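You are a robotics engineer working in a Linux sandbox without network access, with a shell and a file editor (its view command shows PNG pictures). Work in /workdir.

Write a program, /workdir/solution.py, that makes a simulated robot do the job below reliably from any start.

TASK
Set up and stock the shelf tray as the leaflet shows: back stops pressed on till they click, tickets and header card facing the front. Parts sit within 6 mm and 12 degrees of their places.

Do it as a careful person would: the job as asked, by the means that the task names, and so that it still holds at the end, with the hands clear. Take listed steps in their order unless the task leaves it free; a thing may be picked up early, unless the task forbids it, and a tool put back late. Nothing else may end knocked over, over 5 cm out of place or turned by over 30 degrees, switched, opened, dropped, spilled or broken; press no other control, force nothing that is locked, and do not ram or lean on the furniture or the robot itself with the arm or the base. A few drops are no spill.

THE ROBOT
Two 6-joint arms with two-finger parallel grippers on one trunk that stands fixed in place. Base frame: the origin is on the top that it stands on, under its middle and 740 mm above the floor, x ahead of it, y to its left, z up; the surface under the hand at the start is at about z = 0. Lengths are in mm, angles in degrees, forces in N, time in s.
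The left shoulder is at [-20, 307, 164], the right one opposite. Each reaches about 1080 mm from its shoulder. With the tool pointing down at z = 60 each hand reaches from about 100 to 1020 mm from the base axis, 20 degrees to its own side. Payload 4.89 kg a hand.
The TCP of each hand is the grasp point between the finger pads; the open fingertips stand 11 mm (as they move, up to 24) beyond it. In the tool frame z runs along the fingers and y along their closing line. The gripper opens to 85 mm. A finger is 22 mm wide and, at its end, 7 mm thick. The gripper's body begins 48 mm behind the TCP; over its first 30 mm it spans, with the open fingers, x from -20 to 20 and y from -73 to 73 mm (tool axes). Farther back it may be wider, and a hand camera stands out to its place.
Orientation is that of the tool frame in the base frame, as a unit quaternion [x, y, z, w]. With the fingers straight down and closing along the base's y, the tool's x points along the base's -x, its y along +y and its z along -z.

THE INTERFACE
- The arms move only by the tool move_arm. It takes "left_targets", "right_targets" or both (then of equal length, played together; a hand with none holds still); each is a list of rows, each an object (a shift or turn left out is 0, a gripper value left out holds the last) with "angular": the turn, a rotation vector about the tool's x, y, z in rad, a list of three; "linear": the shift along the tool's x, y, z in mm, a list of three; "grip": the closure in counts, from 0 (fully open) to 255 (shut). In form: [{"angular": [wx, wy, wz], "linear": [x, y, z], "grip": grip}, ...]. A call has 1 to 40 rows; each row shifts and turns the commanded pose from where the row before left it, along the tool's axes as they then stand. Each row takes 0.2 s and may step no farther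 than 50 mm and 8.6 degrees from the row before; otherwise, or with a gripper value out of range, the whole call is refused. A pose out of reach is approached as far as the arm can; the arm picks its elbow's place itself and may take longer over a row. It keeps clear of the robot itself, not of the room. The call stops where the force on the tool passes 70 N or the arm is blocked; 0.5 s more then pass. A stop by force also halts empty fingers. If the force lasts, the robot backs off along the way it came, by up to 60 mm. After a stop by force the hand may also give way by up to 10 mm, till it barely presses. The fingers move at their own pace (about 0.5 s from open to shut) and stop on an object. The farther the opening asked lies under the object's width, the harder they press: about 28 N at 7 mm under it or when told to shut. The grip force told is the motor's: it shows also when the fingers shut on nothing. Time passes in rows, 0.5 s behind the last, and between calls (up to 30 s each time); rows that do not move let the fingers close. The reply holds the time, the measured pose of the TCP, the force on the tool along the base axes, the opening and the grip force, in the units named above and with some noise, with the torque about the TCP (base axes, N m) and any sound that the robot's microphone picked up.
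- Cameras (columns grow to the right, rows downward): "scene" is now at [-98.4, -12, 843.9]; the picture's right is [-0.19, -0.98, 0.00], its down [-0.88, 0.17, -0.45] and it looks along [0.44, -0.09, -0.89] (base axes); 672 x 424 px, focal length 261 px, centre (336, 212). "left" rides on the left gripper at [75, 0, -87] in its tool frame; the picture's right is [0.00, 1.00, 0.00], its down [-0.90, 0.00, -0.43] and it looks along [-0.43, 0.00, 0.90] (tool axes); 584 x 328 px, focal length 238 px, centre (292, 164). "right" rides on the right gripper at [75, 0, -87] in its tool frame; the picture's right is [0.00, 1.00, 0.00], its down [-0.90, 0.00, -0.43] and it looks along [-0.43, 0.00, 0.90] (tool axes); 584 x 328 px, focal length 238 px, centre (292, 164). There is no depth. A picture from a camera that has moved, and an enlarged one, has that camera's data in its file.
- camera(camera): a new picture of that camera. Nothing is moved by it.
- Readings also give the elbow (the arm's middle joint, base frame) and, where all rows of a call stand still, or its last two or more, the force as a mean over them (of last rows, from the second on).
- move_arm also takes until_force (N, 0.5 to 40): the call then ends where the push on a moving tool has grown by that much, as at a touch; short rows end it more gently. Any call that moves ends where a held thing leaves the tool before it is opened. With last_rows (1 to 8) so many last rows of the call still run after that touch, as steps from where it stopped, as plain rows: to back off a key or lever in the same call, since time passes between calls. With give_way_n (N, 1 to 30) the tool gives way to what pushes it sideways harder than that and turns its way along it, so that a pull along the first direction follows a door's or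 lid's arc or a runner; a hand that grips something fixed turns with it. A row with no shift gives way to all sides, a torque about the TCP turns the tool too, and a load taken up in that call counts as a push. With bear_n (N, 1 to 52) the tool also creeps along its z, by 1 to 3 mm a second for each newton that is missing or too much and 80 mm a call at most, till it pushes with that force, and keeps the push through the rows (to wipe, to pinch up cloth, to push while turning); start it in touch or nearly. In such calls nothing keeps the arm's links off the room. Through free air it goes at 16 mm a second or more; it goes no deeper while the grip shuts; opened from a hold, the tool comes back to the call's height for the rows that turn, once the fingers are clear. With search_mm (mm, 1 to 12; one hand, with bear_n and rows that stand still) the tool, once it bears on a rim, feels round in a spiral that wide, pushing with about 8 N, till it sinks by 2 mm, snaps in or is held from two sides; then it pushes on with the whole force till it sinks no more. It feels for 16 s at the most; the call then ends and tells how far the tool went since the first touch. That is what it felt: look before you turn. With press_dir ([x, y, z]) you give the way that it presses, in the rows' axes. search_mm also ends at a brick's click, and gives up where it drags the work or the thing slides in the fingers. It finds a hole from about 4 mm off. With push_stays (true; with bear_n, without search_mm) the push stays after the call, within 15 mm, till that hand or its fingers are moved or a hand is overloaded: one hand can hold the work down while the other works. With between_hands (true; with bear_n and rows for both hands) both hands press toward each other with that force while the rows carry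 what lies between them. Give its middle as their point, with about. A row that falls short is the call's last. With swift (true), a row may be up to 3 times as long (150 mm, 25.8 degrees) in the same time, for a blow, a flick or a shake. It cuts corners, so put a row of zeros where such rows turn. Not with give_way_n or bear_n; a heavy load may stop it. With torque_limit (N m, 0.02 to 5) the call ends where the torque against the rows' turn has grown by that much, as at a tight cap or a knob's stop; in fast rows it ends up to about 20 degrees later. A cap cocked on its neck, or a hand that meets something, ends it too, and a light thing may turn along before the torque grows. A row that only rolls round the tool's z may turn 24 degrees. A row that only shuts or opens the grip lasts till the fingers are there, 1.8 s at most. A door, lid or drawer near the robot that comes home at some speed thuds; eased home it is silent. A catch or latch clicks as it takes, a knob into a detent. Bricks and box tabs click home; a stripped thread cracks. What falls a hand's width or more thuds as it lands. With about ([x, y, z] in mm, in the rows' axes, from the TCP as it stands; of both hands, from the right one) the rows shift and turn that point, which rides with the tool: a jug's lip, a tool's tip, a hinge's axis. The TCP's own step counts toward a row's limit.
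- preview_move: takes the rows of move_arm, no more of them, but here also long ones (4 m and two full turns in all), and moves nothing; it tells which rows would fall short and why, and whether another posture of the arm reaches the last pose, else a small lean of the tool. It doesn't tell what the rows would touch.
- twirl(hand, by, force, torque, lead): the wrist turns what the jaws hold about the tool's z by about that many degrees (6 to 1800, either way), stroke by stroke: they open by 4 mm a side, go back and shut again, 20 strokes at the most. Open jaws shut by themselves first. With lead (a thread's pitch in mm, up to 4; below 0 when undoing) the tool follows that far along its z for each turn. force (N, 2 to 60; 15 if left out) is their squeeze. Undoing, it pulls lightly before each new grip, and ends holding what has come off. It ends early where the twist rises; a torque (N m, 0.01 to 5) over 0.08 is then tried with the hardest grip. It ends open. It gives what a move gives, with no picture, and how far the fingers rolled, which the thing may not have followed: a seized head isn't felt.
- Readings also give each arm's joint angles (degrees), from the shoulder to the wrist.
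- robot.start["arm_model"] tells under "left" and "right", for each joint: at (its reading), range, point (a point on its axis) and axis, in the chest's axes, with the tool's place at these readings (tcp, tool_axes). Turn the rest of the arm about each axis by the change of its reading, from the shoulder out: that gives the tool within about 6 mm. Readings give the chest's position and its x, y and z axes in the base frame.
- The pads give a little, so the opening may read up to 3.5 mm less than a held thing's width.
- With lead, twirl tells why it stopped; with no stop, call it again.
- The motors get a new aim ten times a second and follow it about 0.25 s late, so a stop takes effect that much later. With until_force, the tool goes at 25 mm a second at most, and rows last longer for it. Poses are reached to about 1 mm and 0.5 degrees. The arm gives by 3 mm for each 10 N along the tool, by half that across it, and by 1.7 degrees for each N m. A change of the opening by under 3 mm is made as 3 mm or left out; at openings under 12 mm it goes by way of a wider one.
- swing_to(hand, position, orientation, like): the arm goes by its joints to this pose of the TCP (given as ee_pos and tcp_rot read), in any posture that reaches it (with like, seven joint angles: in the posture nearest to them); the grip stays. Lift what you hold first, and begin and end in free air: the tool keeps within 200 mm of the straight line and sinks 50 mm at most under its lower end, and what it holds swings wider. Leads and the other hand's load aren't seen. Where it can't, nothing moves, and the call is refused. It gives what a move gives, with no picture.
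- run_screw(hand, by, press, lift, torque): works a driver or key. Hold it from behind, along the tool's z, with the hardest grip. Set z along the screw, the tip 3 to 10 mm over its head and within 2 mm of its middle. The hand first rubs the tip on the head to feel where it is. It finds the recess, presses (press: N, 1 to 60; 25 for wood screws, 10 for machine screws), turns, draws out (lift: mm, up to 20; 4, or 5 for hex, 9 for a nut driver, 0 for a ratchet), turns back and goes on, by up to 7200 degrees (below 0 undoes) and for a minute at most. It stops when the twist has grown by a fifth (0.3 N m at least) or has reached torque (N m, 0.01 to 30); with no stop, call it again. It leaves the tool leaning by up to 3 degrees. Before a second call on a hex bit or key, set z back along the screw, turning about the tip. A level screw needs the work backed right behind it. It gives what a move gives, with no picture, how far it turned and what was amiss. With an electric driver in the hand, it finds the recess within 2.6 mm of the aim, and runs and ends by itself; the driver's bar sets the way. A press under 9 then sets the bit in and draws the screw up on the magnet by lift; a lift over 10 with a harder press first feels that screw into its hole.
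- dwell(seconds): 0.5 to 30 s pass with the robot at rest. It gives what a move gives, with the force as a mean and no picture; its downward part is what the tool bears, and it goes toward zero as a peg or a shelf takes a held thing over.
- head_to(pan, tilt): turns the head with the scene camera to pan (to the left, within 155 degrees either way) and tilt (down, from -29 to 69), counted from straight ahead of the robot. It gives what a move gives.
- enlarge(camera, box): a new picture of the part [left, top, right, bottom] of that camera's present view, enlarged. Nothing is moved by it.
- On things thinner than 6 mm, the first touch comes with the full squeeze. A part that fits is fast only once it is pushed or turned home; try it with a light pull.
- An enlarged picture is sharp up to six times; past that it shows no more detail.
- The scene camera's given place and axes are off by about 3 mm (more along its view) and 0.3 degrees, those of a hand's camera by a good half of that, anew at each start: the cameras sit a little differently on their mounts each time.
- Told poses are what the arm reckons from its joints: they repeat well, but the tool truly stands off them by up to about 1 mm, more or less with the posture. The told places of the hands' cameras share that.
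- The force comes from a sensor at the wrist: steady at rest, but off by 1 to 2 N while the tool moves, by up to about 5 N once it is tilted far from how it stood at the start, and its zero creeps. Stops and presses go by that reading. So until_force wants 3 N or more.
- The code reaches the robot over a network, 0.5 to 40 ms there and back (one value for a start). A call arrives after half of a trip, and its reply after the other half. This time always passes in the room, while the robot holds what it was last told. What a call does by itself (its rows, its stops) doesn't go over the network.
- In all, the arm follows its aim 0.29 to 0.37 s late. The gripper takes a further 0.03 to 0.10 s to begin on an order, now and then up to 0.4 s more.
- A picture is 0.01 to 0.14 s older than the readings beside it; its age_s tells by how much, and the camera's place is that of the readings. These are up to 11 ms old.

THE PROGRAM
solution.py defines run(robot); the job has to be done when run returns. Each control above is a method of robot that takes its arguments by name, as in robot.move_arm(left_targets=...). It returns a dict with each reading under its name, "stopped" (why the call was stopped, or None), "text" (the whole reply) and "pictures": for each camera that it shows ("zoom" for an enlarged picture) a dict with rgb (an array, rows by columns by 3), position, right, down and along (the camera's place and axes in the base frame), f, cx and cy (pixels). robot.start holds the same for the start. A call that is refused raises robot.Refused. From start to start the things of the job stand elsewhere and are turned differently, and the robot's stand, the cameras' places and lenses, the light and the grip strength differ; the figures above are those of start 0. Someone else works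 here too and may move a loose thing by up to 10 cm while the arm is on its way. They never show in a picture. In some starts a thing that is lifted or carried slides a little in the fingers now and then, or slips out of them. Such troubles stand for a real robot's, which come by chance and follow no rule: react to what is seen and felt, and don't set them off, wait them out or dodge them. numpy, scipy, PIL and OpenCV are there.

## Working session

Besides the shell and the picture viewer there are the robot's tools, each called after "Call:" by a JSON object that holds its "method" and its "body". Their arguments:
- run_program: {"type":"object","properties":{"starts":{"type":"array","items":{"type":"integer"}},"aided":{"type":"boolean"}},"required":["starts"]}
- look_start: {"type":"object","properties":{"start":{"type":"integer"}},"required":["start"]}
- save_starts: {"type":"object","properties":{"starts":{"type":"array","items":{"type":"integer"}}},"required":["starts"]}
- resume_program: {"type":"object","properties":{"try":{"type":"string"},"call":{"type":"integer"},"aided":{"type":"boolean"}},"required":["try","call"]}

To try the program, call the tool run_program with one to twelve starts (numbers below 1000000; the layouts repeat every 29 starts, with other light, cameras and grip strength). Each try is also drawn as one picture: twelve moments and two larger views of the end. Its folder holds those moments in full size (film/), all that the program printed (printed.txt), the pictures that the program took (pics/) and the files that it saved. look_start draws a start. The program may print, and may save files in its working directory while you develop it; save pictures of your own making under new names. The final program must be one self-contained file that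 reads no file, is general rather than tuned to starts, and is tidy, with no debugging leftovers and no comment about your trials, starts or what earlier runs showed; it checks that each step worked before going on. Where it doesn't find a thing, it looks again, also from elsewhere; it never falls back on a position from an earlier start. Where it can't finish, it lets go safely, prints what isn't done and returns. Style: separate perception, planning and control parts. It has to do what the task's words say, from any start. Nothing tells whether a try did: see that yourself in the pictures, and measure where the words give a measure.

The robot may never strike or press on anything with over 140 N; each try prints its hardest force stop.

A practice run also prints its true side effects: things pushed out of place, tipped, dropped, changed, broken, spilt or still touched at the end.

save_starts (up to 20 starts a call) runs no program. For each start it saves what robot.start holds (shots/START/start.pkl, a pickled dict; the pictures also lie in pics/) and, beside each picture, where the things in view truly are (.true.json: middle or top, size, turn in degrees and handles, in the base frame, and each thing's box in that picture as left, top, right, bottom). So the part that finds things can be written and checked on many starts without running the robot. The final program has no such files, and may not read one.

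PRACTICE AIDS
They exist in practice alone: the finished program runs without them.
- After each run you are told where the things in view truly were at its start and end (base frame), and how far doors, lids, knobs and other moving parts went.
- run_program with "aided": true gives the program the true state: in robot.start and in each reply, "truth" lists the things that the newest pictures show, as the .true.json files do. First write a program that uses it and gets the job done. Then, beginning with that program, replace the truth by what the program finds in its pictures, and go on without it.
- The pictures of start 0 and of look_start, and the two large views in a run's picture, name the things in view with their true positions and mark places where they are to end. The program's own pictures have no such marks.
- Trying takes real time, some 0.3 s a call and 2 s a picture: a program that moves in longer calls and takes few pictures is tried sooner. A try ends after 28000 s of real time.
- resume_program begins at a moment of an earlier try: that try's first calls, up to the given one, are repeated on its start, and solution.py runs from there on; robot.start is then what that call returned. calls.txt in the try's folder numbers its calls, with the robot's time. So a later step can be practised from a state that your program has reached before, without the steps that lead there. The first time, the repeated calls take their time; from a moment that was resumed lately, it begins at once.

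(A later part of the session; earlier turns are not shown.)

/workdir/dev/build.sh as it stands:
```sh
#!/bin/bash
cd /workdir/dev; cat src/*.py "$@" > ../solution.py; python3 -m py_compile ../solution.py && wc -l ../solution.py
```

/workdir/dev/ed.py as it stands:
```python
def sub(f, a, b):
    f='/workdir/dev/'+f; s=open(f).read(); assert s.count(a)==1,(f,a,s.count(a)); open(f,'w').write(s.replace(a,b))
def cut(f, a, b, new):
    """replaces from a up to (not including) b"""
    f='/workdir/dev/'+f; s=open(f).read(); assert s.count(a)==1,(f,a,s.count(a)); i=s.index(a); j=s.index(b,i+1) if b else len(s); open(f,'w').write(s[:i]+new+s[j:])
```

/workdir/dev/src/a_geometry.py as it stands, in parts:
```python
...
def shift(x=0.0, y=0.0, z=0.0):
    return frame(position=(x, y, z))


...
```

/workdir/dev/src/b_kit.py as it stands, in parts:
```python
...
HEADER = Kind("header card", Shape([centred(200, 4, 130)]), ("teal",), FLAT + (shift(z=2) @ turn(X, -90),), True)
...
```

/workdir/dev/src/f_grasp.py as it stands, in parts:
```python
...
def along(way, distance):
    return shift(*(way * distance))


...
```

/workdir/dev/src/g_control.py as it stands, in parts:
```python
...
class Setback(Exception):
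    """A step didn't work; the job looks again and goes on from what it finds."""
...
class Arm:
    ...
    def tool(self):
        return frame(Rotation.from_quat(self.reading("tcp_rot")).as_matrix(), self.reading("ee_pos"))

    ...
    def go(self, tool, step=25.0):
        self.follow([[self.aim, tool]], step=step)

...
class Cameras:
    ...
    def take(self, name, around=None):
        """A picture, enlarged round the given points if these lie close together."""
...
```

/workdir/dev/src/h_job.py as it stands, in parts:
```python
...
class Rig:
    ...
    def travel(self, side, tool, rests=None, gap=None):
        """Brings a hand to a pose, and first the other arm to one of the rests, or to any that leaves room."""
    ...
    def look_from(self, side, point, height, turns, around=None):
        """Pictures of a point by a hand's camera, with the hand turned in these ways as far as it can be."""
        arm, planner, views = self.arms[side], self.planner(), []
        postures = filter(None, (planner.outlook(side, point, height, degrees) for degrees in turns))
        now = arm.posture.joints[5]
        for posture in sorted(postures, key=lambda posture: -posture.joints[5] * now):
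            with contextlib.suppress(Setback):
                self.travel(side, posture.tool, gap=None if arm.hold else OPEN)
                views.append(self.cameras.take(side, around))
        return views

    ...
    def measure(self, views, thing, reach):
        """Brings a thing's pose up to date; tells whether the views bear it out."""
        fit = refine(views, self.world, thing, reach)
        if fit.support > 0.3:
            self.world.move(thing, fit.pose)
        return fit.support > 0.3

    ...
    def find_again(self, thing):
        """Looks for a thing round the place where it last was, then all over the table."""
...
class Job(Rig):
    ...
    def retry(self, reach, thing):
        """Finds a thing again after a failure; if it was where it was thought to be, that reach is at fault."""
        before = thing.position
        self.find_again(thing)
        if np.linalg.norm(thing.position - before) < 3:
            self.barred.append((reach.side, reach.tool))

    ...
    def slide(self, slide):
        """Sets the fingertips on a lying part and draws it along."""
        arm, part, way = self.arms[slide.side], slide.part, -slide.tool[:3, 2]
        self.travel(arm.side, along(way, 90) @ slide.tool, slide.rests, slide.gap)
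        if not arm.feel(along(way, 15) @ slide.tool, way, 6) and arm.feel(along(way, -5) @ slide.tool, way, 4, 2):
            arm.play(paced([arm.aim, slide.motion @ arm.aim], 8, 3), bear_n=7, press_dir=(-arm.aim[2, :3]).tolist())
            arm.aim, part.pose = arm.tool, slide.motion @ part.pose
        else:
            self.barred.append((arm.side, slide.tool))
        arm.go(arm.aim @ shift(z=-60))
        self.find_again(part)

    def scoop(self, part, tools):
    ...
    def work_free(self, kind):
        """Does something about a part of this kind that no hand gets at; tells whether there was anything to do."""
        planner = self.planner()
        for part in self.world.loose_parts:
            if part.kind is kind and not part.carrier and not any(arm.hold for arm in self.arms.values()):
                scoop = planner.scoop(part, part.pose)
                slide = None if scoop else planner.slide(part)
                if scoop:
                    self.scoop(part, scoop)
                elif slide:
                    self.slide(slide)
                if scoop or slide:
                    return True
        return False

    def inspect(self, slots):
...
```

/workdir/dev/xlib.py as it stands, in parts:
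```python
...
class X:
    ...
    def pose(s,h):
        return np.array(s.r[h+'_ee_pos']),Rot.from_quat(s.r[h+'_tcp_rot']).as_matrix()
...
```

```bash
cd /workdir/dev; cat src/b_world.py; cat src/e_stock.py
```

```text
@dataclass(eq=False)
class Thing:
    kind: Kind
    colour: str
    pose: np.ndarray = field(default_factory=frame)
    carrier: "Thing" = None                 # the plate or holder that it sits in
    slot: Slot = None
    found: bool = False                     # whether its pose is known
    doubtful: bool = False                  # whether it has to be looked at before it goes into the tray
    hold: "Hold" = None                     # while it is in a hand

    @property
    def name(self):
        return f"{self.colour} {self.kind.name}" if len(self.kind.colours) > 1 else self.kind.name

    @property
    def boxes(self):
        return self.kind.shape.boxes.at(self.pose)

    @property
    def position(self):
        return self.pose[:3, 3]


@dataclass
class Spot:
    """Somewhere for a part to rest."""
    pose: np.ndarray
    carrier: Thing = None
    slot: Slot = None


def whole_kit():
    """All that belongs on the table, what is easiest to find first."""
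    kit = [Thing(kind, colour) for kind in (LEAFLET, STOCK_BOX, STOCK_BOX, PLATE, HOLDERS[0], CARTON, *HOLDERS[1:],
                                            STOP, STOP, STOP) for colour in kind.colours]
    return kit + [Thing(slot.kind, None, slot.seat, holder, slot, doubtful=slot.kind.has_front)
                  for holder in kit if holder.kind in HOLDERS for slot in holder.kind.slots]


class World:
    """What is known about the things on the table."""

    def __init__(self, table):
        self.table = table                  # its spans in x and y
        self.kit = whole_kit()
        self.plate = next(thing for thing in self.kit if thing.kind is PLATE)

    @property
    def things(self):
        return [thing for thing in self.kit if thing.found]

    @property
    def missing(self):
        return [thing for thing in self.kit if not (thing.found or thing.carrier or thing.hold)]

    @property
    def loose_parts(self):
        return [thing for thing in self.kit if thing.kind in PARTS and (thing.found or thing.hold) and not self.in_place(thing)]

    def in_place(self, part):
        """Whether a part sits in the tray as the leaflet shows."""
        if part.carrier is not self.plate or part.colour != part.slot.colour or part.doubtful:
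            return False
        offsets = [difference(seat, part.pose) for seat in self.seats(part.slot)]
        return any(distance < 4 and degrees < 7 for distance, degrees in offsets)

    def seats(self, slot):
        """The right poses for a part in a slot of the plate."""
        return [self.plate.pose @ slot.seat @ flip for flip in FLIPS[:1 if slot.kind.has_front else 2]]

    def open_slots(self, slots):
        return [slot for slot in slots if not any(part.slot is slot and self.in_place(part) for part in self.kit)]

    def riders(self, carrier):
        return [thing for thing in self.kit if thing.carrier is carrier]

    def sitting_in(self, slot):
        return next((thing for thing in self.kit if thing.slot is slot), None)

    def move(self, thing, pose):
        for rider in self.riders(thing):
            rider.pose, rider.found = pose @ inverse(thing.pose) @ rider.pose, True
        thing.pose, thing.found = pose, True

    def lose(self, thing):
        for lost in [thing] + self.riders(thing):
            lost.found = False

    def obstacles(self, *without):
        return Boxes.joined([MAST_FOOT] + [thing.boxes for thing in self.things if thing not in without])

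    @property
    def brink(self):
        """The y of the table's right edge; the spans reach a little beyond the table."""
        return self.table[1, 0] + 10

    def room(self):
        """The table's top, and the walls that may stand behind it and to its left."""
        (_, far), (_, left) = self.table
        return Boxes.spanning((-2000, 2000, -2000, 2000, -100, 0), (-2000, 2000, left + 35, 2000, 0, 2000),
                              (far - 8, 2000, -2000, 2000, 0, 2000))


def paints_of(thing):
    return (thing.colour,) if thing.colour else thing.kind.colours


def loaded_skin(world, thing):
    """The skin of a thing together with what sits in it."""
    return Skin.joined([skin_of(one.kind, paints_of(one)).at(inverse(thing.pose) @ one.pose)
                        for one in world.riders(thing) + [thing]])


def edge_paints(thing):
    """The colours that tell a thing's edges from others: the header card is half white, the plate's slots are dark."""
    return {PLATE: None, HEADER: ("teal", "grey")}.get(thing.kind, (thing.colour,))


def refine(views, world, thing, reach):
    """Fits a thing that rests on the table or in a slot to the edges in the views, as far as they tell."""
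    degrees = min(12, np.degrees(2 * reach / thing.kind.shape.size[:2].max()))
    pivot = shift(*thing.position) @ turn(Z, heading(thing.pose))
    fit = fit_outline(views, thing.kind.shape, thing.pose, on_table(reach, degrees), 1.6 * reach,
                      world.obstacles(thing), edge_paints(thing), pivot)
    unsure = (inverse(pivot) @ fit.pose)[:2, 3] * (fit.doubt[:2] > 1.3)
    fit.pose = pivot @ shift(*-unsure) @ inverse(pivot) @ fit.pose
    return fit


def best_views(views, thing, count):
    """The views that show the most of a thing, and the most sharply."""
    points = apply(thing.pose, thing.kind.shape.outline.points[::9])
    return sorted(views, key=lambda view: -view.lens.trust * (
        view.shows(points) / np.maximum(view.project(points)[1], 1)).sum())[:count]


def orient_plate(views, world, pose):
    """The plate's outline is the same either way round, but only one way do its dark slots fit."""
    def brightness(view, fit):
        rims = apply(fit.pose, [apply(slot.floor, (x, y, slot.rim)) for slot in PLATE.slots if slot.kind is FENCE
                                for x in range(-100, 101, 5) for y in (-4, 4)])
        return sample(view.tones, view.project(rims)[0][None]).mean()

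    plates = [Thing(PLATE, "grey", pose @ turn(Z, degrees)) for degrees in (0, 180)]
    views = best_views(views, plates[0], 3)
    ways = [[refine([view], world, plate, 6) for view in views] for plate in plates]
    fits = max(ways, key=lambda fits: sum(fit.support - brightness(view, fit) for view, fit in zip(views, fits)))
    return max(fits, key=lambda fit: fit.support).pose


def tell_colours(sights, parts):
    """Gives like parts their colours, each as often as the others."""
    def agreement(colours):
        return sum(Find.at(sights, skin_of(part.kind, (colour,)), part.pose).share
                   for part, colour in zip(parts, itertools.cycle(colours)))

    for part, colour in zip(parts, itertools.cycle(max(itertools.permutations(parts[0].kind.colours), key=agreement))):
        part.colour = colour


def take_stock(views, world):
    """Finds in the views what is missing of the things that stand on the table."""
    sights = [Sight(view, world) for view in views]
    for thing in world.missing:
        find = search(sights, loaded_skin(world, thing), thing.kind, world.table)
        if not find.sure:
            continue
        riders, seen_before = world.riders(thing), thing.position.any()
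        if seen_before and thing.kind.slots:
            find.pose = min(find.pose, find.pose @ turn(Z, 180), key=lambda pose: difference(pose, thing.pose)[1])
        elif thing.kind is PLATE:
            find.pose = orient_plate(views, world, find.pose)
        world.move(thing, find.pose)
        if riders and not seen_before:
            tell_colours(sights, riders)
        for sight, new in itertools.product(sights, [thing] + riders):
            sight.account_for(new)


def presence(views, world, thing):
    """How the colours in the views agree with a thing's standing where it is thought to."""
    sights = [Sight(view, world, [thing] + world.riders(thing)) for view in views]
    return Find.at(sights, loaded_skin(world, thing), thing.pose)
```

```bash
cd /workdir/dev; python3 - <<'E'
from ed import *
sub('src/h_job.py','''        """Sets the fingertips on a lying part and draws it along."""
        arm, part, way = self.arms[slide.side], slide.part, -slide.tool[:3, 2]
        self.travel(arm.side, along(way, 90) @ slide.tool, slide.rests, slide.gap)
''','''        """Sets the fingertips on a lying part and draws it along. A card may end near the edge, so it is measured first."""
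        arm, part, way = self.arms[slide.side], slide.part, -slide.tool[:3, 2]
        self.travel(arm.side, along(way, 90) @ slide.tool, slide.rests, slide.gap)
        if part.kind is HEADER and not self.measure([self.cameras.take(arm.side)], part, 5):
            self.retry(slide, part)
            raise Setback(f"the {part.name} wasn't where it had been")
''')
sub('src/h_job.py','''        """Does something about a part of this kind that no hand gets at; tells whether there was anything to do."""
        planner = self.planner()
        for part in self.world.loose_parts:
            if part.kind is kind and not part.carrier and not any(arm.hold for arm in self.arms.values()):
                scoop = planner.scoop(part, part.pose)
                slide = None if scoop else planner.slide(part)
                if scoop:
                    self.scoop(part, scoop)
                elif slide:
                    self.slide(slide)
                if scoop or slide:
                    return True
        return False
''','''        """Does something about a lying part of this kind that no hand gets at; tells whether there was anything to do."""
        if any(arm.hold for arm in self.arms.values()):
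            return False
        planner = self.planner()
        for part in [part for part in self.world.loose_parts if part.kind is kind and abs(part.pose[2, 2]) < 0.7]:
            scoop = planner.scoop(part, part.pose)
            slide = None if scoop else planner.slide(part)
            if scoop:
                self.scoop(part, scoop)
            elif slide:
                self.slide(slide)
            if scoop or slide:
                return True
        return False
''')
E
./build.sh hook_log.py hook_x.py
```

```text
2723 ../solution.py
```

Call:
{"method": "resume_program", "body": {"try": "036_start154", "call": 401, "aided": true}}

```text
start 154: the program ran to its end; ended at 1470 s after 124 calls; force stops 0; side effects: none; picture: runs/050_start154/film.png
truly, at the start (base frame, mm): shelf tray plate middle [328.0, -100.0, 18.0], turned -90.0 degrees; lane divider middle [272.0, 95.0, 36.0], turned -2.0 degrees; lane divider middle [273.0, 129.0, 36.0], turned -2.0 degrees; lane divider middle [274.0, 163.0, 36.0], turned -2.0 degrees; lane divider middle [276.0, 197.0, 36.0], turned -2.0 degrees; front fence middle [493.0, -166.0, 26.0], turned -92.0 degrees; header card middle [513.0, -424.0, 73.0], turned -77.0 degrees; mini liner carton middle [147.0, -207.0, 44.0], turned -85.0 degrees; cotton swab carton middle [348.0, -366.0, 44.0], turned -80.0 degrees; fabric plaster carton middle [150.0, -83.0, 44.0], turned -13.0 degrees; back stop middle [131.0, 264.0, 36.0], turned -69.0 degrees; back stop middle [274.0, 276.0, 36.0], turned -112.0 degrees; back stop middle [366.0, 330.0, 8.0], turned 121.0 degrees; card holder middle [513.0, -424.0, 20.0], turned -77.0 degrees; shelf tray leaflet middle [663.0, -72.0, 133.0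], turned -96.0 degrees; ticket card box middle [723.0, -700.0, 38.0], turned -86.0 degrees
truly, at the end (base frame, mm): shelf tray plate middle [328.0, -100.0, 18.0], turned -90.0 degrees; lane divider middle [335.0, -211.0, 40.0], turned 0.0 degrees; lane divider middle [336.0, -137.0, 40.0], turned 0.0 degrees; lane divider middle [336.0, -63.0, 40.0], turned 0.0 degrees; lane divider middle [336.0, 11.0, 40.0], turned 0.0 degrees; front fence middle [265.0, -101.0, 30.0], turned -90.0 degrees; header card middle [411.0, -100.0, 77.0], turned -90.0 degrees; mini liner carton middle [293.0, -28.0, 56.0], turned -91.0 degrees; purple price ticket middle [242.0, -26.0, 28.0], turned -90.0 degrees; cotton swab carton middle [294.0, -101.0, 56.0], turned -90.0 degrees; green price ticket middle [242.0, -100.0, 28.0], turned -90.0 degrees; fabric plaster carton middle [294.0, -176.0, 56.0], turned -90.0 degrees; red price ticket middle [242.0, -174.0, 28.0], turned -90.0 degrees; back stop middle [328.0, -100.0, 48.0], turned -90.0 degrees; back stop middle [328.0, -26.0, 48.0], turned -90.0 degrees; back stop middle [328.0, -174.0, 48.0], turned 90.0 degrees
Setback: the right arm didn't get through: stopped in row 3 (right hand): the held thing left the tool; the commanded pose is now the measured one.
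done True
```

```bash
cd /workdir/runs/050_start154; grep -E 'SLIDE|SCOOP|fallen|Setback|CARRY|slide|scoop|print' trace.txt | cut -c1-190 | head -70
```

```text
   fallen header card 3 [ 435.9 -441.6    6.5] up [-0.98 -0.2  -0.07] head 101 None sup 0.71
#17 t1156 r travel<look_from<look_at<read_print<prepare<MAIN [549.0, -418.9, 122.8] F[0.0, -0.4, 0.3] T[0.05, -0.03, 0.0] g85.2/0.2  
   fit measure<read_print<prepare<MAIN header card [ 435.4 -442.     6.5] 101.37 moved [-0.3 -0. ] 0.0 sup 0.77 72 [0.36 0.37 0.35]
   print header card 1 votes 0 head -79 up -0.07
#19 t1163 r travel<look_from<look_at<read_print<prepare<MAIN [322.4, -464.3, 123.0] F[0.6, -0.3, 0.2] T[0.05, 0.08, 0.0] g85.2/0.2  
   fit measure<read_print<prepare<MAIN header card [ 436.2 -441.5    6.5] -78.49 moved [-0.3 -0.1] -0.0 sup 0.69 235 [0.17 0.15 0.12]
   print header card 2 votes 0 head -78 up -0.07
#21 t1170 r travel<look_from<look_at<read_print<prepare<MAIN [461.0, -436.5, 122.7] F[0.3, -0.2, 0.0] T[0.01, 0.02, -0.01] g85.2/0.1  
   fit measure<read_print<prepare<MAIN header card [ 436.  -441.6    6.5] -78.55 moved [0.1 0. ] 0.0 sup 0.61 400 [0.13 0.12 0.11]
   print header card 3 votes 0 head -79 up -0.07
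#23 t1177 r travel<look_from<look_at<read_print<prepare<MAIN [410.9, -446.6, 123.3] F[0.7, -0.2, 0.0] T[0.03, 0.1, 0.01] g85.2/0.0  
   fit measure<read_print<prepare<MAIN header card [ 436.2 -441.6    6.5] -78.56 moved [ 0. -0.] 0.0 sup 0.62 582 [0.1  0.1  0.08]
   print header card 4 votes 0 head -79 up -0.07
#25 t1182 r travel<look_from<look_at<read_print<prepare<MAIN [502.0, -495.0, 123.7] F[0.1, 0.0, 0.4] T[-0.01, 0.0, 0.01] g85.2/0.1  
   fit measure<read_print<prepare<MAIN header card [ 436.1 -441.5    6.5] -78.55 moved [-0.1  0. ] -0.0 sup 0.55 819 [0.1  0.1  0.08]
   print header card 5 votes 0 head -79 up -0.07
#27 t1188 r travel<look_from<look_at<read_print<prepare<MAIN [365.1, -394.0, 123.4] F[0.8, -0.9, 0.1] T[0.13, 0.12, -0.01] g85.2/0.0  
   fit measure<read_print<prepare<MAIN header card [ 436.1 -441.5    6.5] -78.58 moved [-0. -0.] 0.0 sup 0.55 1035 [0.09 0.09 0.08]
   print header card 6 votes 0 head -79 up -0.07
== SLIDE header card right [ 436. -441.    7.] to [ 425. -784.    7.] 79 [ 0.  0. -1.]
#29 t1192 r travel<slide<sl<work_free<MAIN [436.9, -441.8, 116.5] F[-0.3, -0.3, 0.2] T[0.03, -0.06, -0.01] g64.4/0.1  
   fit measure<slide<sl<work_free<MAIN header card [ 436.  -441.4    6.5] -78.55 moved [-0.1  0. ] -0.0 sup 0.89 146 [0.26 0.27 0.22]
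#31 t1196 r feel<slide<sl<work_free<MAIN [435.7, -441.5, 41.1] F[0.3, -0.6, 0.6] T[0.08, 0.02, -0.02] g64.4/0.0  
#32 t1199 r feel<slide<sl<work_free<MAIN [435.4, -441.2, 26.9] F[0.3, -0.2, 1.4] T[0.02, 0.02, -0.01] g64.4/0.5 TOUCH12 
#33 t1208 r slide<sl<work_free<MAIN [426.3, -752.4, 21.5] F[0.8, 2.8, 8.1] T[0.0, 0.02, -0.01] g64.0/1.5  
#34 t1210 r slide<sl<work_free<MAIN [425.2, -784.7, 21.5] F[0.6, 2.2, 8.4] T[0.05, 0.09, -0.04] g64.0/1.6  
#35 t1211 r slide<sl<work_free<MAIN [424.7, -784.5, 79.6] F[0.3, -0.1, -0.4] T[0.02, 0.0, -0.02] g63.6/0.0  
#36 t1214 r travel<look_from<look_at<look_round<find_again<slide<sl [438.3, -854.5, 219.2] F[0.4, -0.1, -0.1] T[0.01, 0.04, -0.02] g85.2/0.1  
#38 t1219 r travel<look_from<look_at<look_round<find_again<slide<sl [353.7, -783.6, 219.3] F[0.3, -0.6, -0.3] T[0.09, 0.04, -0.01] g85.2/0.1  
#40 t1224 r travel<look_from<look_at<look_round<find_again<slide<sl [460.6, -721.8, 220.4] F[0.3, -0.6, 0.3] T[0.07, 0.04, 0.01] g85.2/0.0  
#43 t1229 r travel<look_from<look_at<pin_down<find_again<slide<sl [449.4, -764.5, 169.8] F[0.3, -0.1, 0.6] T[0.01, 0.04, 0.0] g85.2/0.1  
#45 t1234 r travel<look_from<look_at<pin_down<find_again<slide<sl [377.9, -723.8, 170.4] F[0.5, -0.4, 0.3] T[0.04, 0.07, 0.0] g85.2/0.0  
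#47 t1239 r travel<look_from<look_at<pin_down<find_again<slide<sl [378.7, -805.9, 170.1] F[0.5, -0.2, -0.1] T[0.05, 0.09, -0.01] g85.2/0.0  
   fallen header card 3 [ 402.1 -764.3    2. ] up [-0.18 -0.98  0.  ] head -11 None sup 0.55
#49 t1244 r travel<look_from<look_at<read_print<prepare<MAIN [381.5, -873.1, 113.4] F[0.3, -0.1, 0.6] T[0.01, 0.02, 0.01] g85.2/0.1  
   fit measure<read_print<prepare<MAIN header card [ 402.2 -763.8    2. ] -10.61 moved [0.1 0. ] -0.0 sup 0.61 161 [0.25 0.18 0.16]
   print header card 1 votes 0 head -11 up 0.00
#51 t1251 r travel<look_from<look_at<read_print<prepare<MAIN [422.6, -655.0, 113.9] F[0.5, -0.7, 0.4] T[0.09, 0.07, 0.01] g85.2/0.0  
   fit measure<read_print<prepare<MAIN header card [ 402.2 -764.5    2. ] -10.52 moved [ 0.1 -0. ] 0.0 sup 0.47 322 [0.19 0.14 0.12]
   print header card 2 votes 0 head -11 up 0.00
#53 t1258 r travel<look_from<look_at<read_print<prepare<MAIN [398.4, -785.1, 113.9] F[0.3, -0.1, 0.3] T[0.01, 0.04, -0.01] g85.2/0.0  
   fit measure<read_print<prepare<MAIN header card [ 402.3 -764.3    2. ] -10.54 moved [0.1 0. ] -0.0 sup 0.48 503 [0.14 0.11 0.1 ]
   print header card 3 votes 0 head -11 up 0.00
#55 t1265 r travel<look_from<look_at<read_print<prepare<MAIN [406.2, -743.4, 113.7] F[0.5, -1.0, 0.3] T[0.14, 0.05, -0.01] g85.2/0.1  
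   fit measure<read_print<prepare<MAIN header card [ 402.3 -764.2    2. ] -10.53 moved [-0.  0.] 0.0 sup 0.49 684 [0.11 0.09 0.08]
   print header card 4 votes 0 head -11 up 0.00
#57 t1271 r travel<look_from<look_at<read_print<prepare<MAIN [335.4, -810.7, 113.6] F[0.8, -0.4, 0.3] T[0.07, 0.12, -0.01] g85.2/0.1  
   fit measure<read_print<prepare<MAIN header card [ 402.3 -764.1    2. ] -10.53 moved [-0.  0.] 0.0 sup 0.50 898 [0.1  0.09 0.08]
   print header card 5 votes 0 head -11 up 0.00
#59 t1279 r travel<look_from<look_at<read_print<prepare<MAIN [468.6, -717.9, 113.6] F[-0.1, -0.3, 0.0] T[0.04, -0.04, -0.01] g85.2/0.1  
   fit measure<read_print<prepare<MAIN header card [ 402.3 -764.1    2. ] -10.52 moved [-0. -0.] 0.0 sup 0.50 1111 [0.09 0.08 0.07]
   print header card 6 votes 0 head -11 up 0.00
== SLIDE header card right [ 402. -764.    2.] to [ 390. -784.    2.] 11 [ 0.  0. -1.]
#61 t1288 r travel<slide<sl<work_free<MAIN [402.4, -763.8, 113.4] F[0.2, -0.3, 0.0] T[0.04, 0.02, -0.01] g64.4/0.1  
   fit measure<slide<sl<work_free<MAIN header card [ 402.5 -764.2    2. ] -10.57 moved [0.3 0. ] -0.0 sup 0.57 193 [0.31 0.26 0.23]
#63 t1292 r feel<slide<sl<work_free<MAIN [402.8, -763.9, 36.5] F[0.5, -0.3, 0.5] T[0.02, 0.04, -0.02] g64.4/0.0  
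#64 t1295 r feel<slide<sl<work_free<MAIN [402.4, -764.3, 21.5] F[0.8, -0.3, 0.9] T[0.03, 0.08, 0.01] g64.4/0.1 TOUCH11 
#65 t1297 r slide<sl<work_free<MAIN [389.4, -783.8, 22.2] F[-0.7, 2.2, 12.0] T[0.11, -0.03, -0.06] g62.0/4.2  
#66 t1298 r slide<sl<work_free<MAIN [390.4, -783.5, 40.1] F[0.0, -0.4, -0.7] T[0.07, -0.01, 0.01] g63.6/0.1 stopped in row 3 (right hand): the held thing left the tool; the commanded pose is
Setback: the right arm didn't get through: stopped in row 3 (right hand): the held thing left the tool; the commanded pose is now the measured one.
#67 t1302 r travel<look_from<look_at<read_print<prepare<MAIN [390.1, -895.0, 114.2] F[0.1, -0.4, 0.2] T[0.07, 0.0, -0.03] g85.2/0.1  
   fit measure<read_print<prepare<MAIN header card [ 393.5 -782.7    2. ] -2.06 moved [3.2 0. ] -0.0 sup 0.54 160 [0.29 0.19 0.17]
   print header card 1 votes 0 head -2 up 0.00
#69 t1309 r travel<look_from<look_at<read_print<prepare<MAIN [393.5, -672.0, 113.8] F[0.3, -0.4, 0.3] T[0.06, 0.04, 0.0] g85.2/0.1  
   fit measure<read_print<prepare<MAIN header card [ 393.6 -783.2    2. ] -1.95 moved [ 0.1 -0. ] 0.0 sup 0.50 322 [0.2  0.13 0.12]
   print header card 2 votes 0 head -2 up 0.00
#71 t1316 r travel<look_from<look_at<read_print<prepare<MAIN [393.3, -804.6, 114.1] F[0.6, 0.1, 0.1] T[-0.02, 0.09, -0.01] g85.2/0.2  
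   fit measure<read_print<prepare<MAIN header card [ 393.7 -783.1    2. ] -1.97 moved [0.1 0. ] -0.0 sup 0.50 503 [0.15 0.11 0.1 ]
   print header card 3 votes 0 head -2 up 0.00
#73 t1323 r travel<look_from<look_at<read_print<prepare<MAIN [393.8, -762.3, 113.8] F[0.4, -0.5, 0.2] T[0.06, 0.03, -0.01] g85.2/0.1  
```

View /workdir/runs/050_start154/film.png

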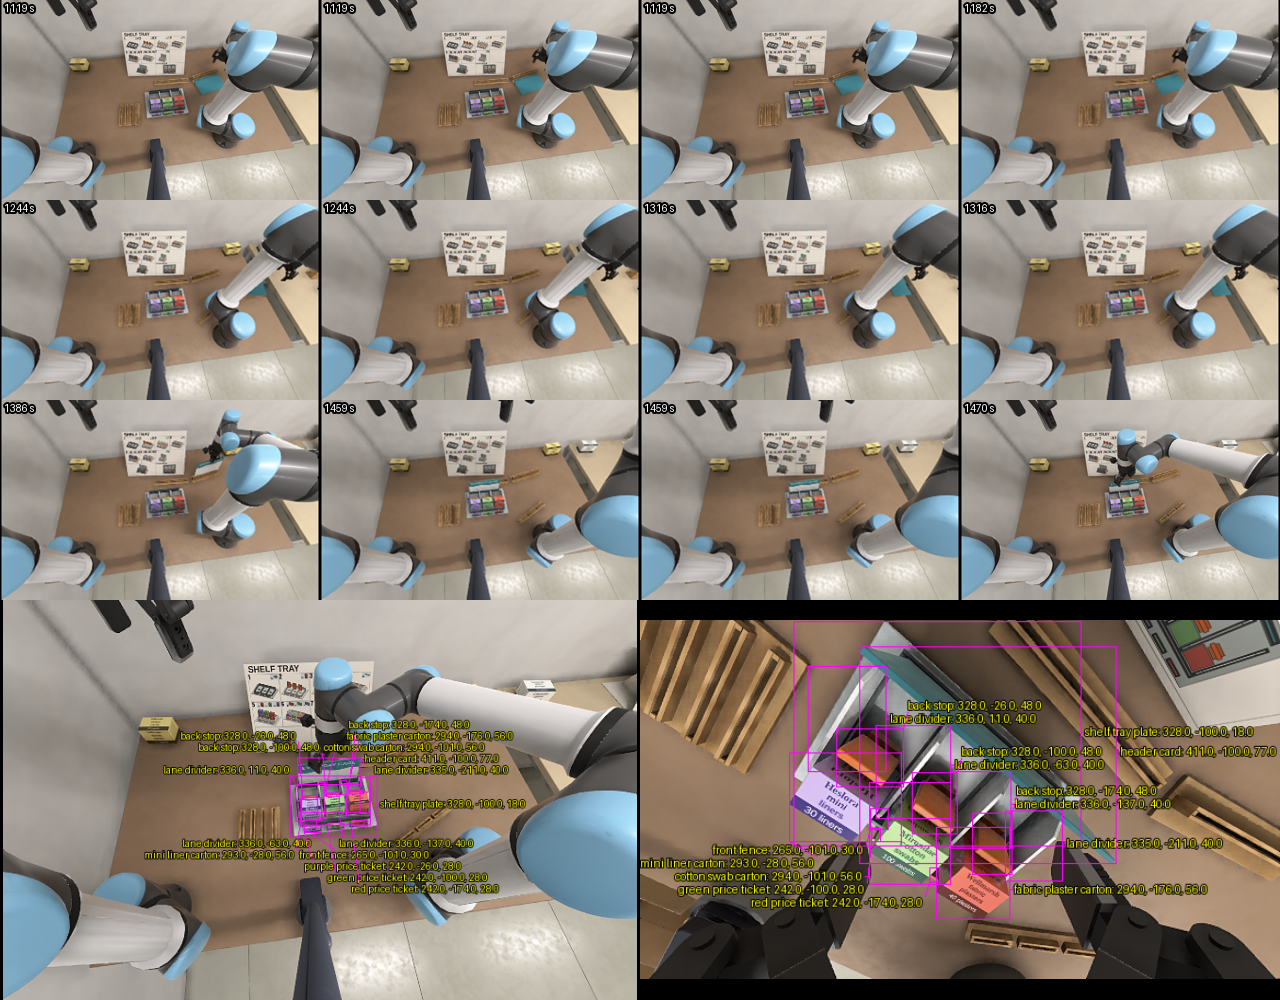

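```bash
cd /workdir/runs/050_start154; awk '/SCOOP/{f=1} f' trace.txt | grep -v 'look_from' | cut -c1-200 | head -60
```

```text
== SCOOP [ 394. -783.    2.] True [-0.03 -1.    0.  ]
#79 t1343 r travel<scoop<sc<work_free<MAIN [392.6, -824.7, 126.1] F[-0.4, 0.0, -0.6] T[0.0, -0.1, -0.05] g85.2/0.0  
#80 t1348 r feel<scoop<sc<work_free<MAIN [392.7, -824.4, 4.8] F[-0.4, -0.4, -0.7] T[0.08, -0.1, -0.02] g85.2/0.0  
#81 t1352 r scoop<sc<work_free<MAIN [392.8, -808.2, 21.6] F[-0.5, 0.3, -1.6] T[0.16, -0.12, -0.1] g85.2/0.0  
#82 t1356 r scoop<sc<work_free<MAIN [393.9, -794.0, 77.3] F[0.3, 0.8, -2.0] T[0.12, -0.09, -0.03] g85.2/0.0  
#83 t1357 r set_gap<take_hold<scoop<sc<work_free<MAIN [393.8, -794.0, 77.0] F[0.3, 0.9, -1.7] T[0.08, -0.11, -0.05] g4.0/28.4  
#84 t1360 r scoop<sc<work_free<MAIN [393.7, -794.4, 157.9] F[0.3, 0.7, -2.2] T[0.11, -0.08, -0.02] g4.0/28.6  
== CARRY (after #84) header card right right cost 3.1 from [ 395. -738.  135.] to [ 513.3 -425.6   73. ] -77 header card holder grasp [ 0.  0. 61.] [ 0.  0. -1.] 4.0
#85 t1368 r travel<put<carry_out<MAIN [513.2, -425.3, 227.0] F[0.3, -0.1, -0.3] T[0.0, 0.02, 0.03] g4.0/28.2  
   fit take_aim<put<carry_out<MAIN header card holder [ 513.2 -425.4    0. ] 102.84 moved [0.2 0.1] -0.0 sup 0.57 130 [0.74 0.4  0.34]
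#87 t1371 r feel<touch<touch<lower<put<carry_out<MAIN [513.3, -426.5, 177.1] F[0.3, -0.1, 0.0] T[0.01, 0.05, 0.03] g4.0/27.7  
#88 t1378 r feel<touch<touch<lower<put<carry_out<MAIN [513.7, -425.2, 140.9] F[-0.2, -0.1, 1.6] T[-0.01, -0.03, 0.01] g4.0/28.1 TOUCH30 
   short 7.5 [-0.3  0.4] [-0.1 -0.3  0.1]
#89 t1380 r move_by<touch<touch<feel_slide<lower<put<carry_out [512.9, -425.3, 178.2] F[0.4, -0.3, -1.0] T[0.06, 0.02, -0.02] g4.0/27.9  
#90 t1381 r feel<touch<touch<feel_slide<lower<put<carry_out [509.4, -427.1, 175.6] F[0.4, 0.0, -0.4] T[0.03, 0.03, -0.01] g4.0/28.1  
#91 t1384 r feel<touch<touch<feel_slide<lower<put<carry_out [509.1, -426.6, 172.8] F[-0.2, 0.2, 1.4] T[0.0, 0.06, -0.01] g4.0/28.7 TOUCH11 
   short 7.4 [0.  0.2] [-0.  -0.3  0.1]
#92 t1385 r move_by<touch<touch<lower<put<carry_out<MAIN [508.4, -426.8, 179.5] F[0.3, -0.3, -1.0] T[0.04, 0.02, -0.01] g4.0/28.6  
#93 t1386 r feel<touch<touch<lower<put<carry_out<MAIN [513.2, -426.0, 175.7] F[0.1, -0.4, -0.2] T[0.06, 0.0, 0.0] g4.0/27.9  
#94 t1394 r feel<touch<touch<lower<put<carry_out<MAIN [513.6, -426.1, 140.8] F[0.5, -0.3, 1.3] T[-0.03, -0.01, 0.02] g4.0/28.2 TOUCH34 
   short -0.0 [ 0.5 -0.2] [-0.4 -0.2  0.1]
#95 t1395 r set_gap<let_go<put<carry_out<MAIN [513.5, -426.0, 140.6] F[-0.2, -0.2, 0.5] T[0.01, -0.05, 0.01] g14.0/0.2  
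#96 t1397 r move_by<put<carry_out<MAIN [513.8, -425.8, 221.0] F[0.1, 0.0, -0.5] T[-0.02, 0.0, -0.04] g14.0/0.2  
   fit measure<read_print<prepare<MAIN header card [ 514.8 -425.9   73. ] -77.11 moved [0.9 1.5] 0.0 sup 0.65 146 [0.24 0.2  0.21]
   print header card 1 votes 3 head -77 up 1.00
== CARRY (after #98) header card right right cost 1.7 from [ 515. -426.   73.] to [ 410.5 -101.1   77. ] -90 plate grasp [ 0.  0. 61.] [ 0.  0. -1.] 4.0
#101 t1407 r travel<pick<carry_out<MAIN [514.8, -426.2, 223.7] F[0.0, -0.1, 0.2] T[-0.01, -0.01, 0.0] g16.8/0.1  
   fit measure<measure_round<size_up<pick<carry_out<MAIN header card holder [ 511.7 -426.     0. ] 102.84 moved [-0.2  1.6] -0.0 sup 0.46 179 [0.63 0.39 0.34]
   fit size_up<pick<carry_out<MAIN header card [ 515.7 -426.    73. ] -77.0 moved [0.1 2.4] 0.1 sup 0.73 86 [0.59 0.22 0.2 ]
   fit measure<size_up<pick<carry_out<MAIN header card [ 515.3 -425.8   73. ] -77.12 moved [-0.3  2.1] -0.0 sup 0.62 232 [0.21 0.15 0.15]
   presence size_up<pick<carry_out<MAIN header card 1.00/0.13
#104 t1412 r feel<grip<pick<carry_out<MAIN [515.0, -426.1, 133.5] F[0.5, -0.2, 0.5] T[0.0, 0.06, 0.0] g16.8/0.1  
#105 t1413 r set_gap<take_hold<grip<pick<carry_out<MAIN [514.9, -426.1, 133.5] F[-0.4, -0.2, 0.8] T[-0.01, 0.05, 0.02] g4.0/28.5  
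#106 t1415 r move_by<pick<carry_out<MAIN [514.9, -426.0, 163.3] F[-0.1, -0.3, -0.8] T[0.02, -0.03, -0.02] g4.0/28.2  
#107 t1419 r travel<put<carry_out<MAIN [410.2, -101.6, 226.8] F[0.1, -0.3, -0.2] T[0.01, 0.01, -0.01] g4.0/28.0  
   fit take_aim<put<carry_out<MAIN plate [ 327.  -101.1    0. ] -90.18 moved [-0.1  0.5] -0.3 sup 0.77 371 [0.21 0.33 0.22]
#109 t1422 r feel<touch<touch<lower<put<carry_out<MAIN [411.1, -101.6, 173.1] F[0.3, -0.1, -0.2] T[-0.01, 0.02, -0.01] g4.0/28.4  
#110 t1430 r feel<touch<touch<lower<put<carry_out<MAIN [411.5, -101.0, 137.5] F[0.2, -0.3, 1.4] T[0.03, 0.04, -0.01] g4.0/28.4 TOUCH33 
   short -0.0 [-0.6  0.4] [-0.2 -0.   0.3]
#111 t1430 r set_gap<let_go<put<carry_out<MAIN [410.5, -101.1, 137.6] F[0.4, -0.1, 0.5] T[0.0, 0.03, -0.02] g14.0/0.0  
#112 t1433 r move_by<put<carry_out<MAIN [410.9, -101.3, 216.8] F[-0.2, -0.3, -0.6] T[0.02, -0.04, -0.01] g14.0/0.1  
   fit measure<read_print<prepare<MAIN header card [ 410.1 -101.3   77. ] -89.9 moved [-0.  -0.9] 0.3 sup 0.54 152 [0.24 0.23 0.25]
   print header card 1 votes 3 head -90 up 1.00
   fit measure<inspect<MAIN plate [ 326.8 -100.1    0. ] -90.09 moved [-0.9 -0.2] 0.1 sup 0.78 1228 [0.14 0.12 0.08]
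   fit measure<inspect<MAIN plate [ 327.  -101.2    0. ] -89.92 moved [1.1 0.3] 0.2 sup 0.77 1301 [0.14 0.12 0.08]
   fit registered<inspect<MAIN plate [ 326.7 -100.1    0. ] -90.14 moved [-1.1 -0.4] -0.2 sup 0.79 788 [0.2  0.14 0.1 ]
   fit registered<inspect<MAIN plate [ 327.  -100.2    0. ] -89.96 moved [-1.  -0.1] -0.0 sup 0.76 454 [0.2  0.22 0.16]
   fit registered<inspect<MAIN plate [ 327.  -100.9    0. ] -89.93 moved [-0.3 -0. ] -0.0 sup 0.80 765 [0.22 0.14 0.1 ]
   fit registered<inspect<MAIN plate [ 327.9 -101.3    0. ] -89.98 moved [0.1 0.9] -0.1 sup 0.78 495 [0.19 0.2  0.14]
done True
```

```bash
cd /workdir/dev; python3 - <<'E'
from ed import *
sub('src/h_job.py','''        arm.go(arm.aim @ shift(z=-60))
        self.find_again(part)
''','''        with contextlib.suppress(Setback):
            arm.go(arm.aim @ shift(z=-60))
        self.find_again(part)
''')
E
cat hook_truth.py; echo -----; cat hook_drop.py | cut -c1-220; echo ----; sed -n 100,135p ../runs/043_start203/calls.txt | cut -c1-150; cat ../runs/043_start203/printed.txt; cat lib.py | cut -c1-200
```

```text
NAMES={'back stop':(STOP,'orange'),'lane divider':(DIVIDER,'white'),'front fence':(FENCE,'grey'),'mini liner carton':(CARTON,'purple'),'cotton swab carton':(CARTON,'green'),'fabric plaster carton':(CARTON,'red'),'header card':(HEADER,'teal'),**{c+' price ticket':(TICKET,c) for c in COLOURS}}
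def true_pose(t): return shift(*t['centre'])@turn(Z,t['yaw'])@turn(X,t['tilt'])
def absorb(job,seen):
    w=job.world
    for t in job.robot.truth:
        key=(t['name'],tuple(np.round(np.array(t['centre'])/8)))
        if any(n==t['name'] and np.linalg.norm(np.array(c)-t['centre'])<8 for n,c in seen): continue
        seen.append((t['name'],t['centre'])); T=true_pose(t)
        if t['name']=='shelf tray plate': w.plate=T@shift(z=-18)
        elif t['name']=='shelf tray leaflet': w.fixtures.append(Boxes.spanning((-210,210,-3,3,-164,164)).at(T@turn(X,-36)))
        elif t['name'] in NAMES:
            k,c=NAMES[t['name']];p=Part(k,c,T);w.parts.append(p)
            if k not in (STOP,CARTON):
                p.holder=Holder(k,shift(*T[:2,3])@turn(Z,t['yaw']));w.holders.append(p.holder);p.pose=p.holder.seat(k)
def survey(job):
    v=View(job.robot.start['pictures']['scene'],np.zeros(6))
    xs,ys=np.meshgrid(np.arange(-300,1100,5.),np.arange(-1100,1100,5.))
    px,_=v.project(np.stack([xs,ys,0*xs],-1));t=sample(v.tones,px);c=np.stack([t[...,0]-t[...,1],t[...,2]-t[...,1]],-1)
    core=(xs>100)&(xs<500)&(abs(ys)<400)&v.covers(px)&(c[...,0]>.08)&(c[...,1]<-.08)
    m=(np.abs(c-np.median(c[core],0)).max(-1)<.06)&v.covers(px)
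    m=ndimage.binary_opening(m,iterations=2)&(xs>-40)&(xs<700)
    job.world.fixtures.append(Boxes.spanning((-1000,1000,ys[m].max()+40,2000,0,2000),(860,2000,-2000,2000,0,2000)))
    seen=[];absorb(job,seen);job.planner=Planner(job.world)
    for side in SIDES:
        a=job.arms[side];a.follow(job.planner.route(a.posture,job.planner.rests[side][0],OPEN_HAND,job.arms[other(side)].posture))
    job.cameras.take('scene');absorb(job,seen)
    for x in (150,550):
        for y in (-450,0,450):
            job.cameras.take('scene',np.array([(x+a,y+b,0.) for a in (-220,220) for b in (-250,250)]));absorb(job,seen)
    for side,s in (('left',1),('right',-1)):
        for x,y,d in ((330,520,0),(330,200,0),(300,100,180)):
            p=next(filter(None,(job.planner.free(side,shift(x,s*(y-k),400)@turn(Z,d+e)@DOWN@turn(Y,15),OPEN_HAND) for k in (0,100,200) for e in (0,30,-30))),None)
            if p: job.travel(side,p.tool);job.cameras.take(side);absorb(job,seen)
    print('parts',len(job.world.parts))
def nearest(job,part):
    ts=[t for t in job.robot.truth if NAMES.get(t['name'],(0,0))==(part.kind,part.colour) and all(np.linalg.norm(p.pose[:3,3]-t['centre'])>12 for p in job.world.parts if p is not part)]
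    return min(ts,key=lambda t:np.linalg.norm(part.pose[:3,3]-t['centre']),default=None)
def find_part(job,carry):
    part=carry.part; job.cameras.take(carry.side, part.boxes.grown(25).corners().reshape(-1, 3))
    t=nearest(job,part)
    if t is None or np.linalg.norm(part.pose[:3,3]-t['centre'])>6: raise Setback(f'MOVED {part.pose[:3,3]} {t}')
    part.pose=shift(*(t['centre']-part.pose[:3,3])[:2])@part.pose
def find_spot(job,carry):
    arm,part=job.arms[carry.side],carry.part; job.cameras.take(carry.side)
    part.pose=arm.tool@job.held[2]; t=nearest(job,part)
    if t:
        d=t['centre']-part.pose[:3,3]; print('   in hand: off by',(arm.tool[:3,:3].T@d).round(1),'tilt',t['tilt'],'yaw',t['yaw'],round(heading(part.pose)), 'SLID' if np.linalg.norm(d)>2.2 else '')
        if np.linalg.norm(d)>2.2: job.held=(carry.side,part,inverse(arm.tool)@shift(*d)@part.pose)
    if carry.spot.place is None: return carry.spot.pose
    for t in job.robot.truth:
        if t['name']=='shelf tray plate' and np.linalg.norm(job.world.plate[:2,3]-t['centre'][:2])>3: print('PLATE MOVED',t); raise RuntimeError
    return carry.spot.pose
def recover(job,carry,setback):
    print('SETBACK',setback); arm=job.arms[carry.side]; part=carry.part
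    job.cameras.take(carry.side)
    if job.held: part.pose=arm.tool@job.held[2]
    if job.held and abs(arm.gap-carry.grasp.width)<3.8 and arm.gap>1.5: raise RuntimeError('still held')
    job.held=None; arm.set_gap(carry.grasp.opening); arm.rise(60); job.cameras.take(carry.side); t=nearest(job,part)
    job.cameras.take('scene'); t=nearest(job,part) or t
    print('TRUTH',t)
    moved=np.linalg.norm(part.pose[:3,3]-t['centre'])
    part.pose=true_pose(t)
    if part.kind not in (STOP,CARTON) and not part.upright: job.world.parts.remove(part)
    elif part.holder and moved>6: raise RuntimeError('holder moved')
Job.survey,Job.recover,Job.find_part,Job.find_spot=survey,recover,find_part,find_spot
_pick=Job.pick
def w(job,c):
    print('== CARRY',c.part.name,c.side,'cost %.1f'%c.cost,'from',c.part.pose[:3,3].round(),'to',c.spot.pose[:3,3].round(1),round(heading(c.spot.pose)),c.spot.place); _pick(job,c)
Job.pick=w
_run=Job.run
def wrun(job):
    try: _run(job)
    finally: print('\n'*3+'END')
Job.run=wrun
-----

NAMES={'back stop':(STOP,'orange'),'lane divider':(DIVIDER,'grey'),'front fence':(FENCE,'grey'),'mini liner carton':(CARTON,'purple'),'cotton swab carton':(CARTON,'green'),'fabric plaster carton':(CARTON,'red'),'header c
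def MAIN(job):
    job.survey()
    for side in SIDES: job.calibrate(side)
    w=job.world;spy=job.arms['left'].robot;rng=np.random.default_rng(int(abs(spy.start['left_ee_pos'][0])*10))
    parts=list(w.loose_parts)
    for p in parts: p.doubtful=False
    order=[p for k,n in ((TICKET,2),(DIVIDER,1),(FENCE,1),(CARTON,2),(STOP,1),(HEADER,1),(TICKET,3),(DIVIDER,4)) for p in ([q for q in parts if q.kind is k][:n] if n<3 else [q for q in parts if q.kind is k][-1:])]
    for p in order:
        try:
            slot=next(q for q in PLATE.slots if q.kind is p.kind and q.colour==p.colour)
            c=job.planner().plan(p,slot,0)
            if not c: continue
            job.pick(c);arm=job.arms[c.pick.side];hold=arm.hold
            legs=job.planner().route(arm.posture,Posture.reaching(arm.side,shift(z=130)@c.put.tool),arm.hand,job.arms[other(arm.side)].posture,OPEN_HAND)
            if not legs: legs=[[arm.aim,shift(z=70)@arm.aim]]
            poses=[arm.aim]
            for leg in legs: poses+=paced([poses[-1]]+leg[1:],40.)
            poses=poses[1:][:rng.integers(3,11)]
            arm.hold=None;arm.play(poses,hold.grasp.width+9);arm.settle()
            p.pose=arm.tool@hold.pose;place=p.position.copy();say('== DROP',w.kit.index(p),p.name,place.round())
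            sides=sorted(SIDES,key=lambda side:side!=arm.side)
            n0=spy.n;views=[]
            for side in sides:
                if len(views)<2: views+=job.look_from(side,place,220,(0,120,240))
            job.cameras.take('scene',Boxes.spanning(centred(400,400,0)).at(shift(*place[:2])).corners())
            others=[q.position for q in w.things if q.kind is p.kind]
            T=[t for e in LOG[n0:] if e['truth'] for t in e['truth'] if NAMES.get(t['name'])==(p.kind,p.colour) and all(np.linalg.norm(t['centre']-o)>14 for o in others)]
            if not T: say('   not seen');continue
            t=min(T,key=lambda t:np.linalg.norm(t['centre'][:2]-place[:2]));say('   truth',t['centre'],t['yaw'],t['tilt']);_print(p.name,t['centre'],t['tilt'])
            pose=shift(*t['centre'])@turn(Z,t['yaw'])@turn(X,t['tilt']);n1=spy.n;views=[]
            p.pose,p.found=pose,True
            for side in sides:
                if len(views)<2: views+=job.look_from(side,p.position,170,(60,180,300),p.boxes.grown(20).corners())
            EVENTS.append(dict(part=w.kit.index(p),place=place,n0=n0,n1=n1,n2=spy.n,truth=t))
            pickle.dump(EVENTS,open('events.pkl','wb'))
        except Setback as e:
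            print('SETBACK',e)
            for arm in job.arms.values():
                arm.hold=None
                with contextlib.suppress(Setback): arm.set_gap(min(arm.gap+8,85));arm.move_by(60*Z)
----
100 302.5 s camera
101 307.5 s move_arm
102 307.5 s camera
103 312.5 s move_arm
104 312.5 s camera
105 312.5 s enlarge
106 317.2 s move_arm
107 317.2 s enlarge
108 322.1 s move_arm
109 322.1 s enlarge
110 327.1 s move_arm
111 327.1 s enlarge
Setback: the back stop slipped out of the fingers.
Setback: there is no way on with the back stop.
Setback: there is no way on with the back stop.
Setback: there is no way on with the back stop.
Setback: there is no way on with the back stop.
Setback: there is no way on with the back stop.
Setback: there is no way on with the back stop.
Setback: there is no way on with the back stop.
Setback: there is no way on with the back stop.
Setback: there is no way on with the back stop.
Setback: there is no way on with the back stop.
Setback: there is no way on with the back stop.
Setback: there is no way on with the back stop.
Setback: there is no way on with the back stop.
Setback: there is no way on with the back stop.
Setback: there is no way on with the back stop.
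Setback: there is no way on with the back stop.
Setback: there is no way on with the back stop.
Setback: there is no way on with the back stop.
Setback: there is no way on with the back stop.
Setback: there is no way on with the back stop.
Not in place: back stop, divider, divider, divider, divider, fence, purple carton, green carton, red carton, purple ticket, green ticket, red ticket, header card
import glob,os
_D=os.path.dirname(os.path.abspath(__file__))
exec(compile(''.join(open(f).read() for f in sorted(glob.glob(_D+'/src/*.py'))),'solution','exec'))
import pickle,json,time,sys
def start(s): return pickle.load(open(f'{_D}/../shots/{s}/start.pkl','rb'))
def truth(s):
    return json.load(open(f'{_D}/../shots/{s}/pics/000_scene.true.json'))['things']
def tool_of(r,h): return frame(Rotation.from_quat(r[h+'_tcp_rot']).as_matrix(),r[h+'_ee_pos'])
def joints_of(r,h): return np.delete(r[h+'_joint angles'],2)
from PIL import Image
def load_run(name):
    """log entries with pictures attached lazily"""
    d=f'{_D}/../runs/{name}'; R=pickle.load(open(d+'/log.pkl','rb'))
    files=sorted((f for f in glob.glob(d+'/pics/*.png') if not os.path.basename(f).startswith('000_')),key=lambda f:int(os.path.basename(f).split('_')[0]))
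    P=[e for e in R['log'] if 'pic' in e]
    if len(files)==len(P):
        for e,f in zip(P,files): e['file']=f
    else:
        for e,f in zip(P,files): e['file']=f
        print('picture count differs',len(files),len(P))
    R['pics']=P
    return R
def pic(e):
    p=dict(e['pic']); p['rgb']=np.array(Image.open(e['file']).convert('RGB')); return p
def robot_of(st):
    P=[Posture(h,joints_of(st,h)) for h in SIDES]
    return Boxes.joined([MAST_FOOT]+[gripper(round(st[h+'_finger_gap'])).at(tool_of(st,h)) for h in SIDES]), Balls.joined([MAST]+[p.links for p in P])
NAMES={'back stop':(STOP,'orange'),'lane divider':(DIVIDER,'grey'),'front fence':(FENCE,'grey'),'mini liner carton':(CARTON,'purple'),'cotton swab carton':(CARTON,'green'),'fabric plaster carton':(CAR
 'shelf tray plate':(PLATE,'grey'),'shelf tray leaflet':(LEAFLET,'grey'),'ticket card box':(STOCK_BOX,'yellow'),'card holder':(HOLDERS[0],'wood'),'divider holder':(HOLDERS[1],'wood'),'fence holder':(H
def true_pose(t):
    T=shift(*t['centre'])@turn(Z,t['yaw'])@turn(X,t['tilt'])
    if NAMES[t['name']][0] in (PLATE,LEAFLET,STOCK_BOX)+HOLDERS: T[2,3]=0
    return T
def merged(lists):
    th=[]
    for t in (t for l in lists for t in l):
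        if t['name'] in NAMES and not any(u['name']==t['name'] and np.linalg.norm(np.array(u['centre'])-t['centre'])<20 for u in th): th.append(t)
    return th
def compare(world,th,quiet=False):
    out=[];worst=0
    for t in th:
        k,c=NAMES[t['name']];T=true_pose(t)
        m=min((x for x in world.things if x.kind is k and x.colour==c),key=lambda x:np.linalg.norm(x.pose[:3,3]-T[:3,3]),default=None)
        if m is None: out.append(f'MISS {c} {k.name}');continue
        d=np.linalg.norm(m.pose[:3,3]-T[:3,3]); a=min(difference(m.pose@turn(Z,f),T)[1] for f in ((0,) if k in (PLATE,LEAFLET) else (0,180)))
        if d>5 or a>5 or not quiet: out.append(f"{'BAD ' if d>8 or a>8 else ''}{m.name.replace(' ','_')}:{d:.0f}/{a:.0f}")
    return ' '.join(out)
def draw(view,things,scale=1):
    im=cv2.resize(view.rgb,None,fx=scale,fy=scale,interpolation=cv2.INTER_CUBIC).copy()
    for t in things:
        for body in t.kind.shape.bodies:
            for a,b,_,_ in convex_edges(body):
                p,s=view.project(apply(t.pose,[a,b]))
                if s.min()>0.02 and np.abs(p).max()<5000: cv2.line(im,tuple((p[0]*scale*4-2).astype(int)),tuple((p[1]*scale*4-2).astype(int)),(0,255,255),1,cv2.LINE_AA,2)
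    return im
def views_of(R,entries,errors=False):
    L={c:Lens(0.25 if c=='scene' else 1.0,R['errors'][c] if errors else np.zeros(6)) for c in ('scene','left','right')}
    for e in R['pics']:
        if e['pic']['f']<345 and ('survey' in e['tag'] or 'calib' in e['tag']): View(pic(e),L[e['side']],*robot_of(e['state'])).balance()
    return [View(pic(e),L[e['side']],*robot_of(e['state'])) for e in entries]
PAL=dict(table=(90,60,40),wood=(230,170,60),grey=(220,220,220),orange=(255,110,0),red=(255,0,40),purple=(160,60,255),green=(0,220,0),teal=(0,200,220),yellow=(255,255,0))
def classes(v): return sum(v.member([c])[...,None]*np.array(PAL[c]) for c in PAINTS).astype(np.uint8)
def world_from(sn):
    w=World(sn['table'])
    for t,(k,c,p,ci,si,f,d) in zip(w.kit,sn['kit']):
        t.colour,t.pose,t.found,t.doubtful=c,p.copy(),f,d;t.carrier=None if ci is None else w.kit[ci];t.slot=None if ci is None else t.carrier.kind.slots[si]
    return w
def view_at(e,sn=None):
    sn=sn or e['world'];B,A=robot_of(e['state']);w=world_from(sn)
    if e['world']: B=Boxes.joined([B]+[w.kit[i].kind.shape.boxes.at(tool_of(e['state'],h)@p) for h,(i,p) in e['world']['holds'].items()])
    return View(pic(e),Lens(*sn['lenses'][e['side']]),B,A)
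```

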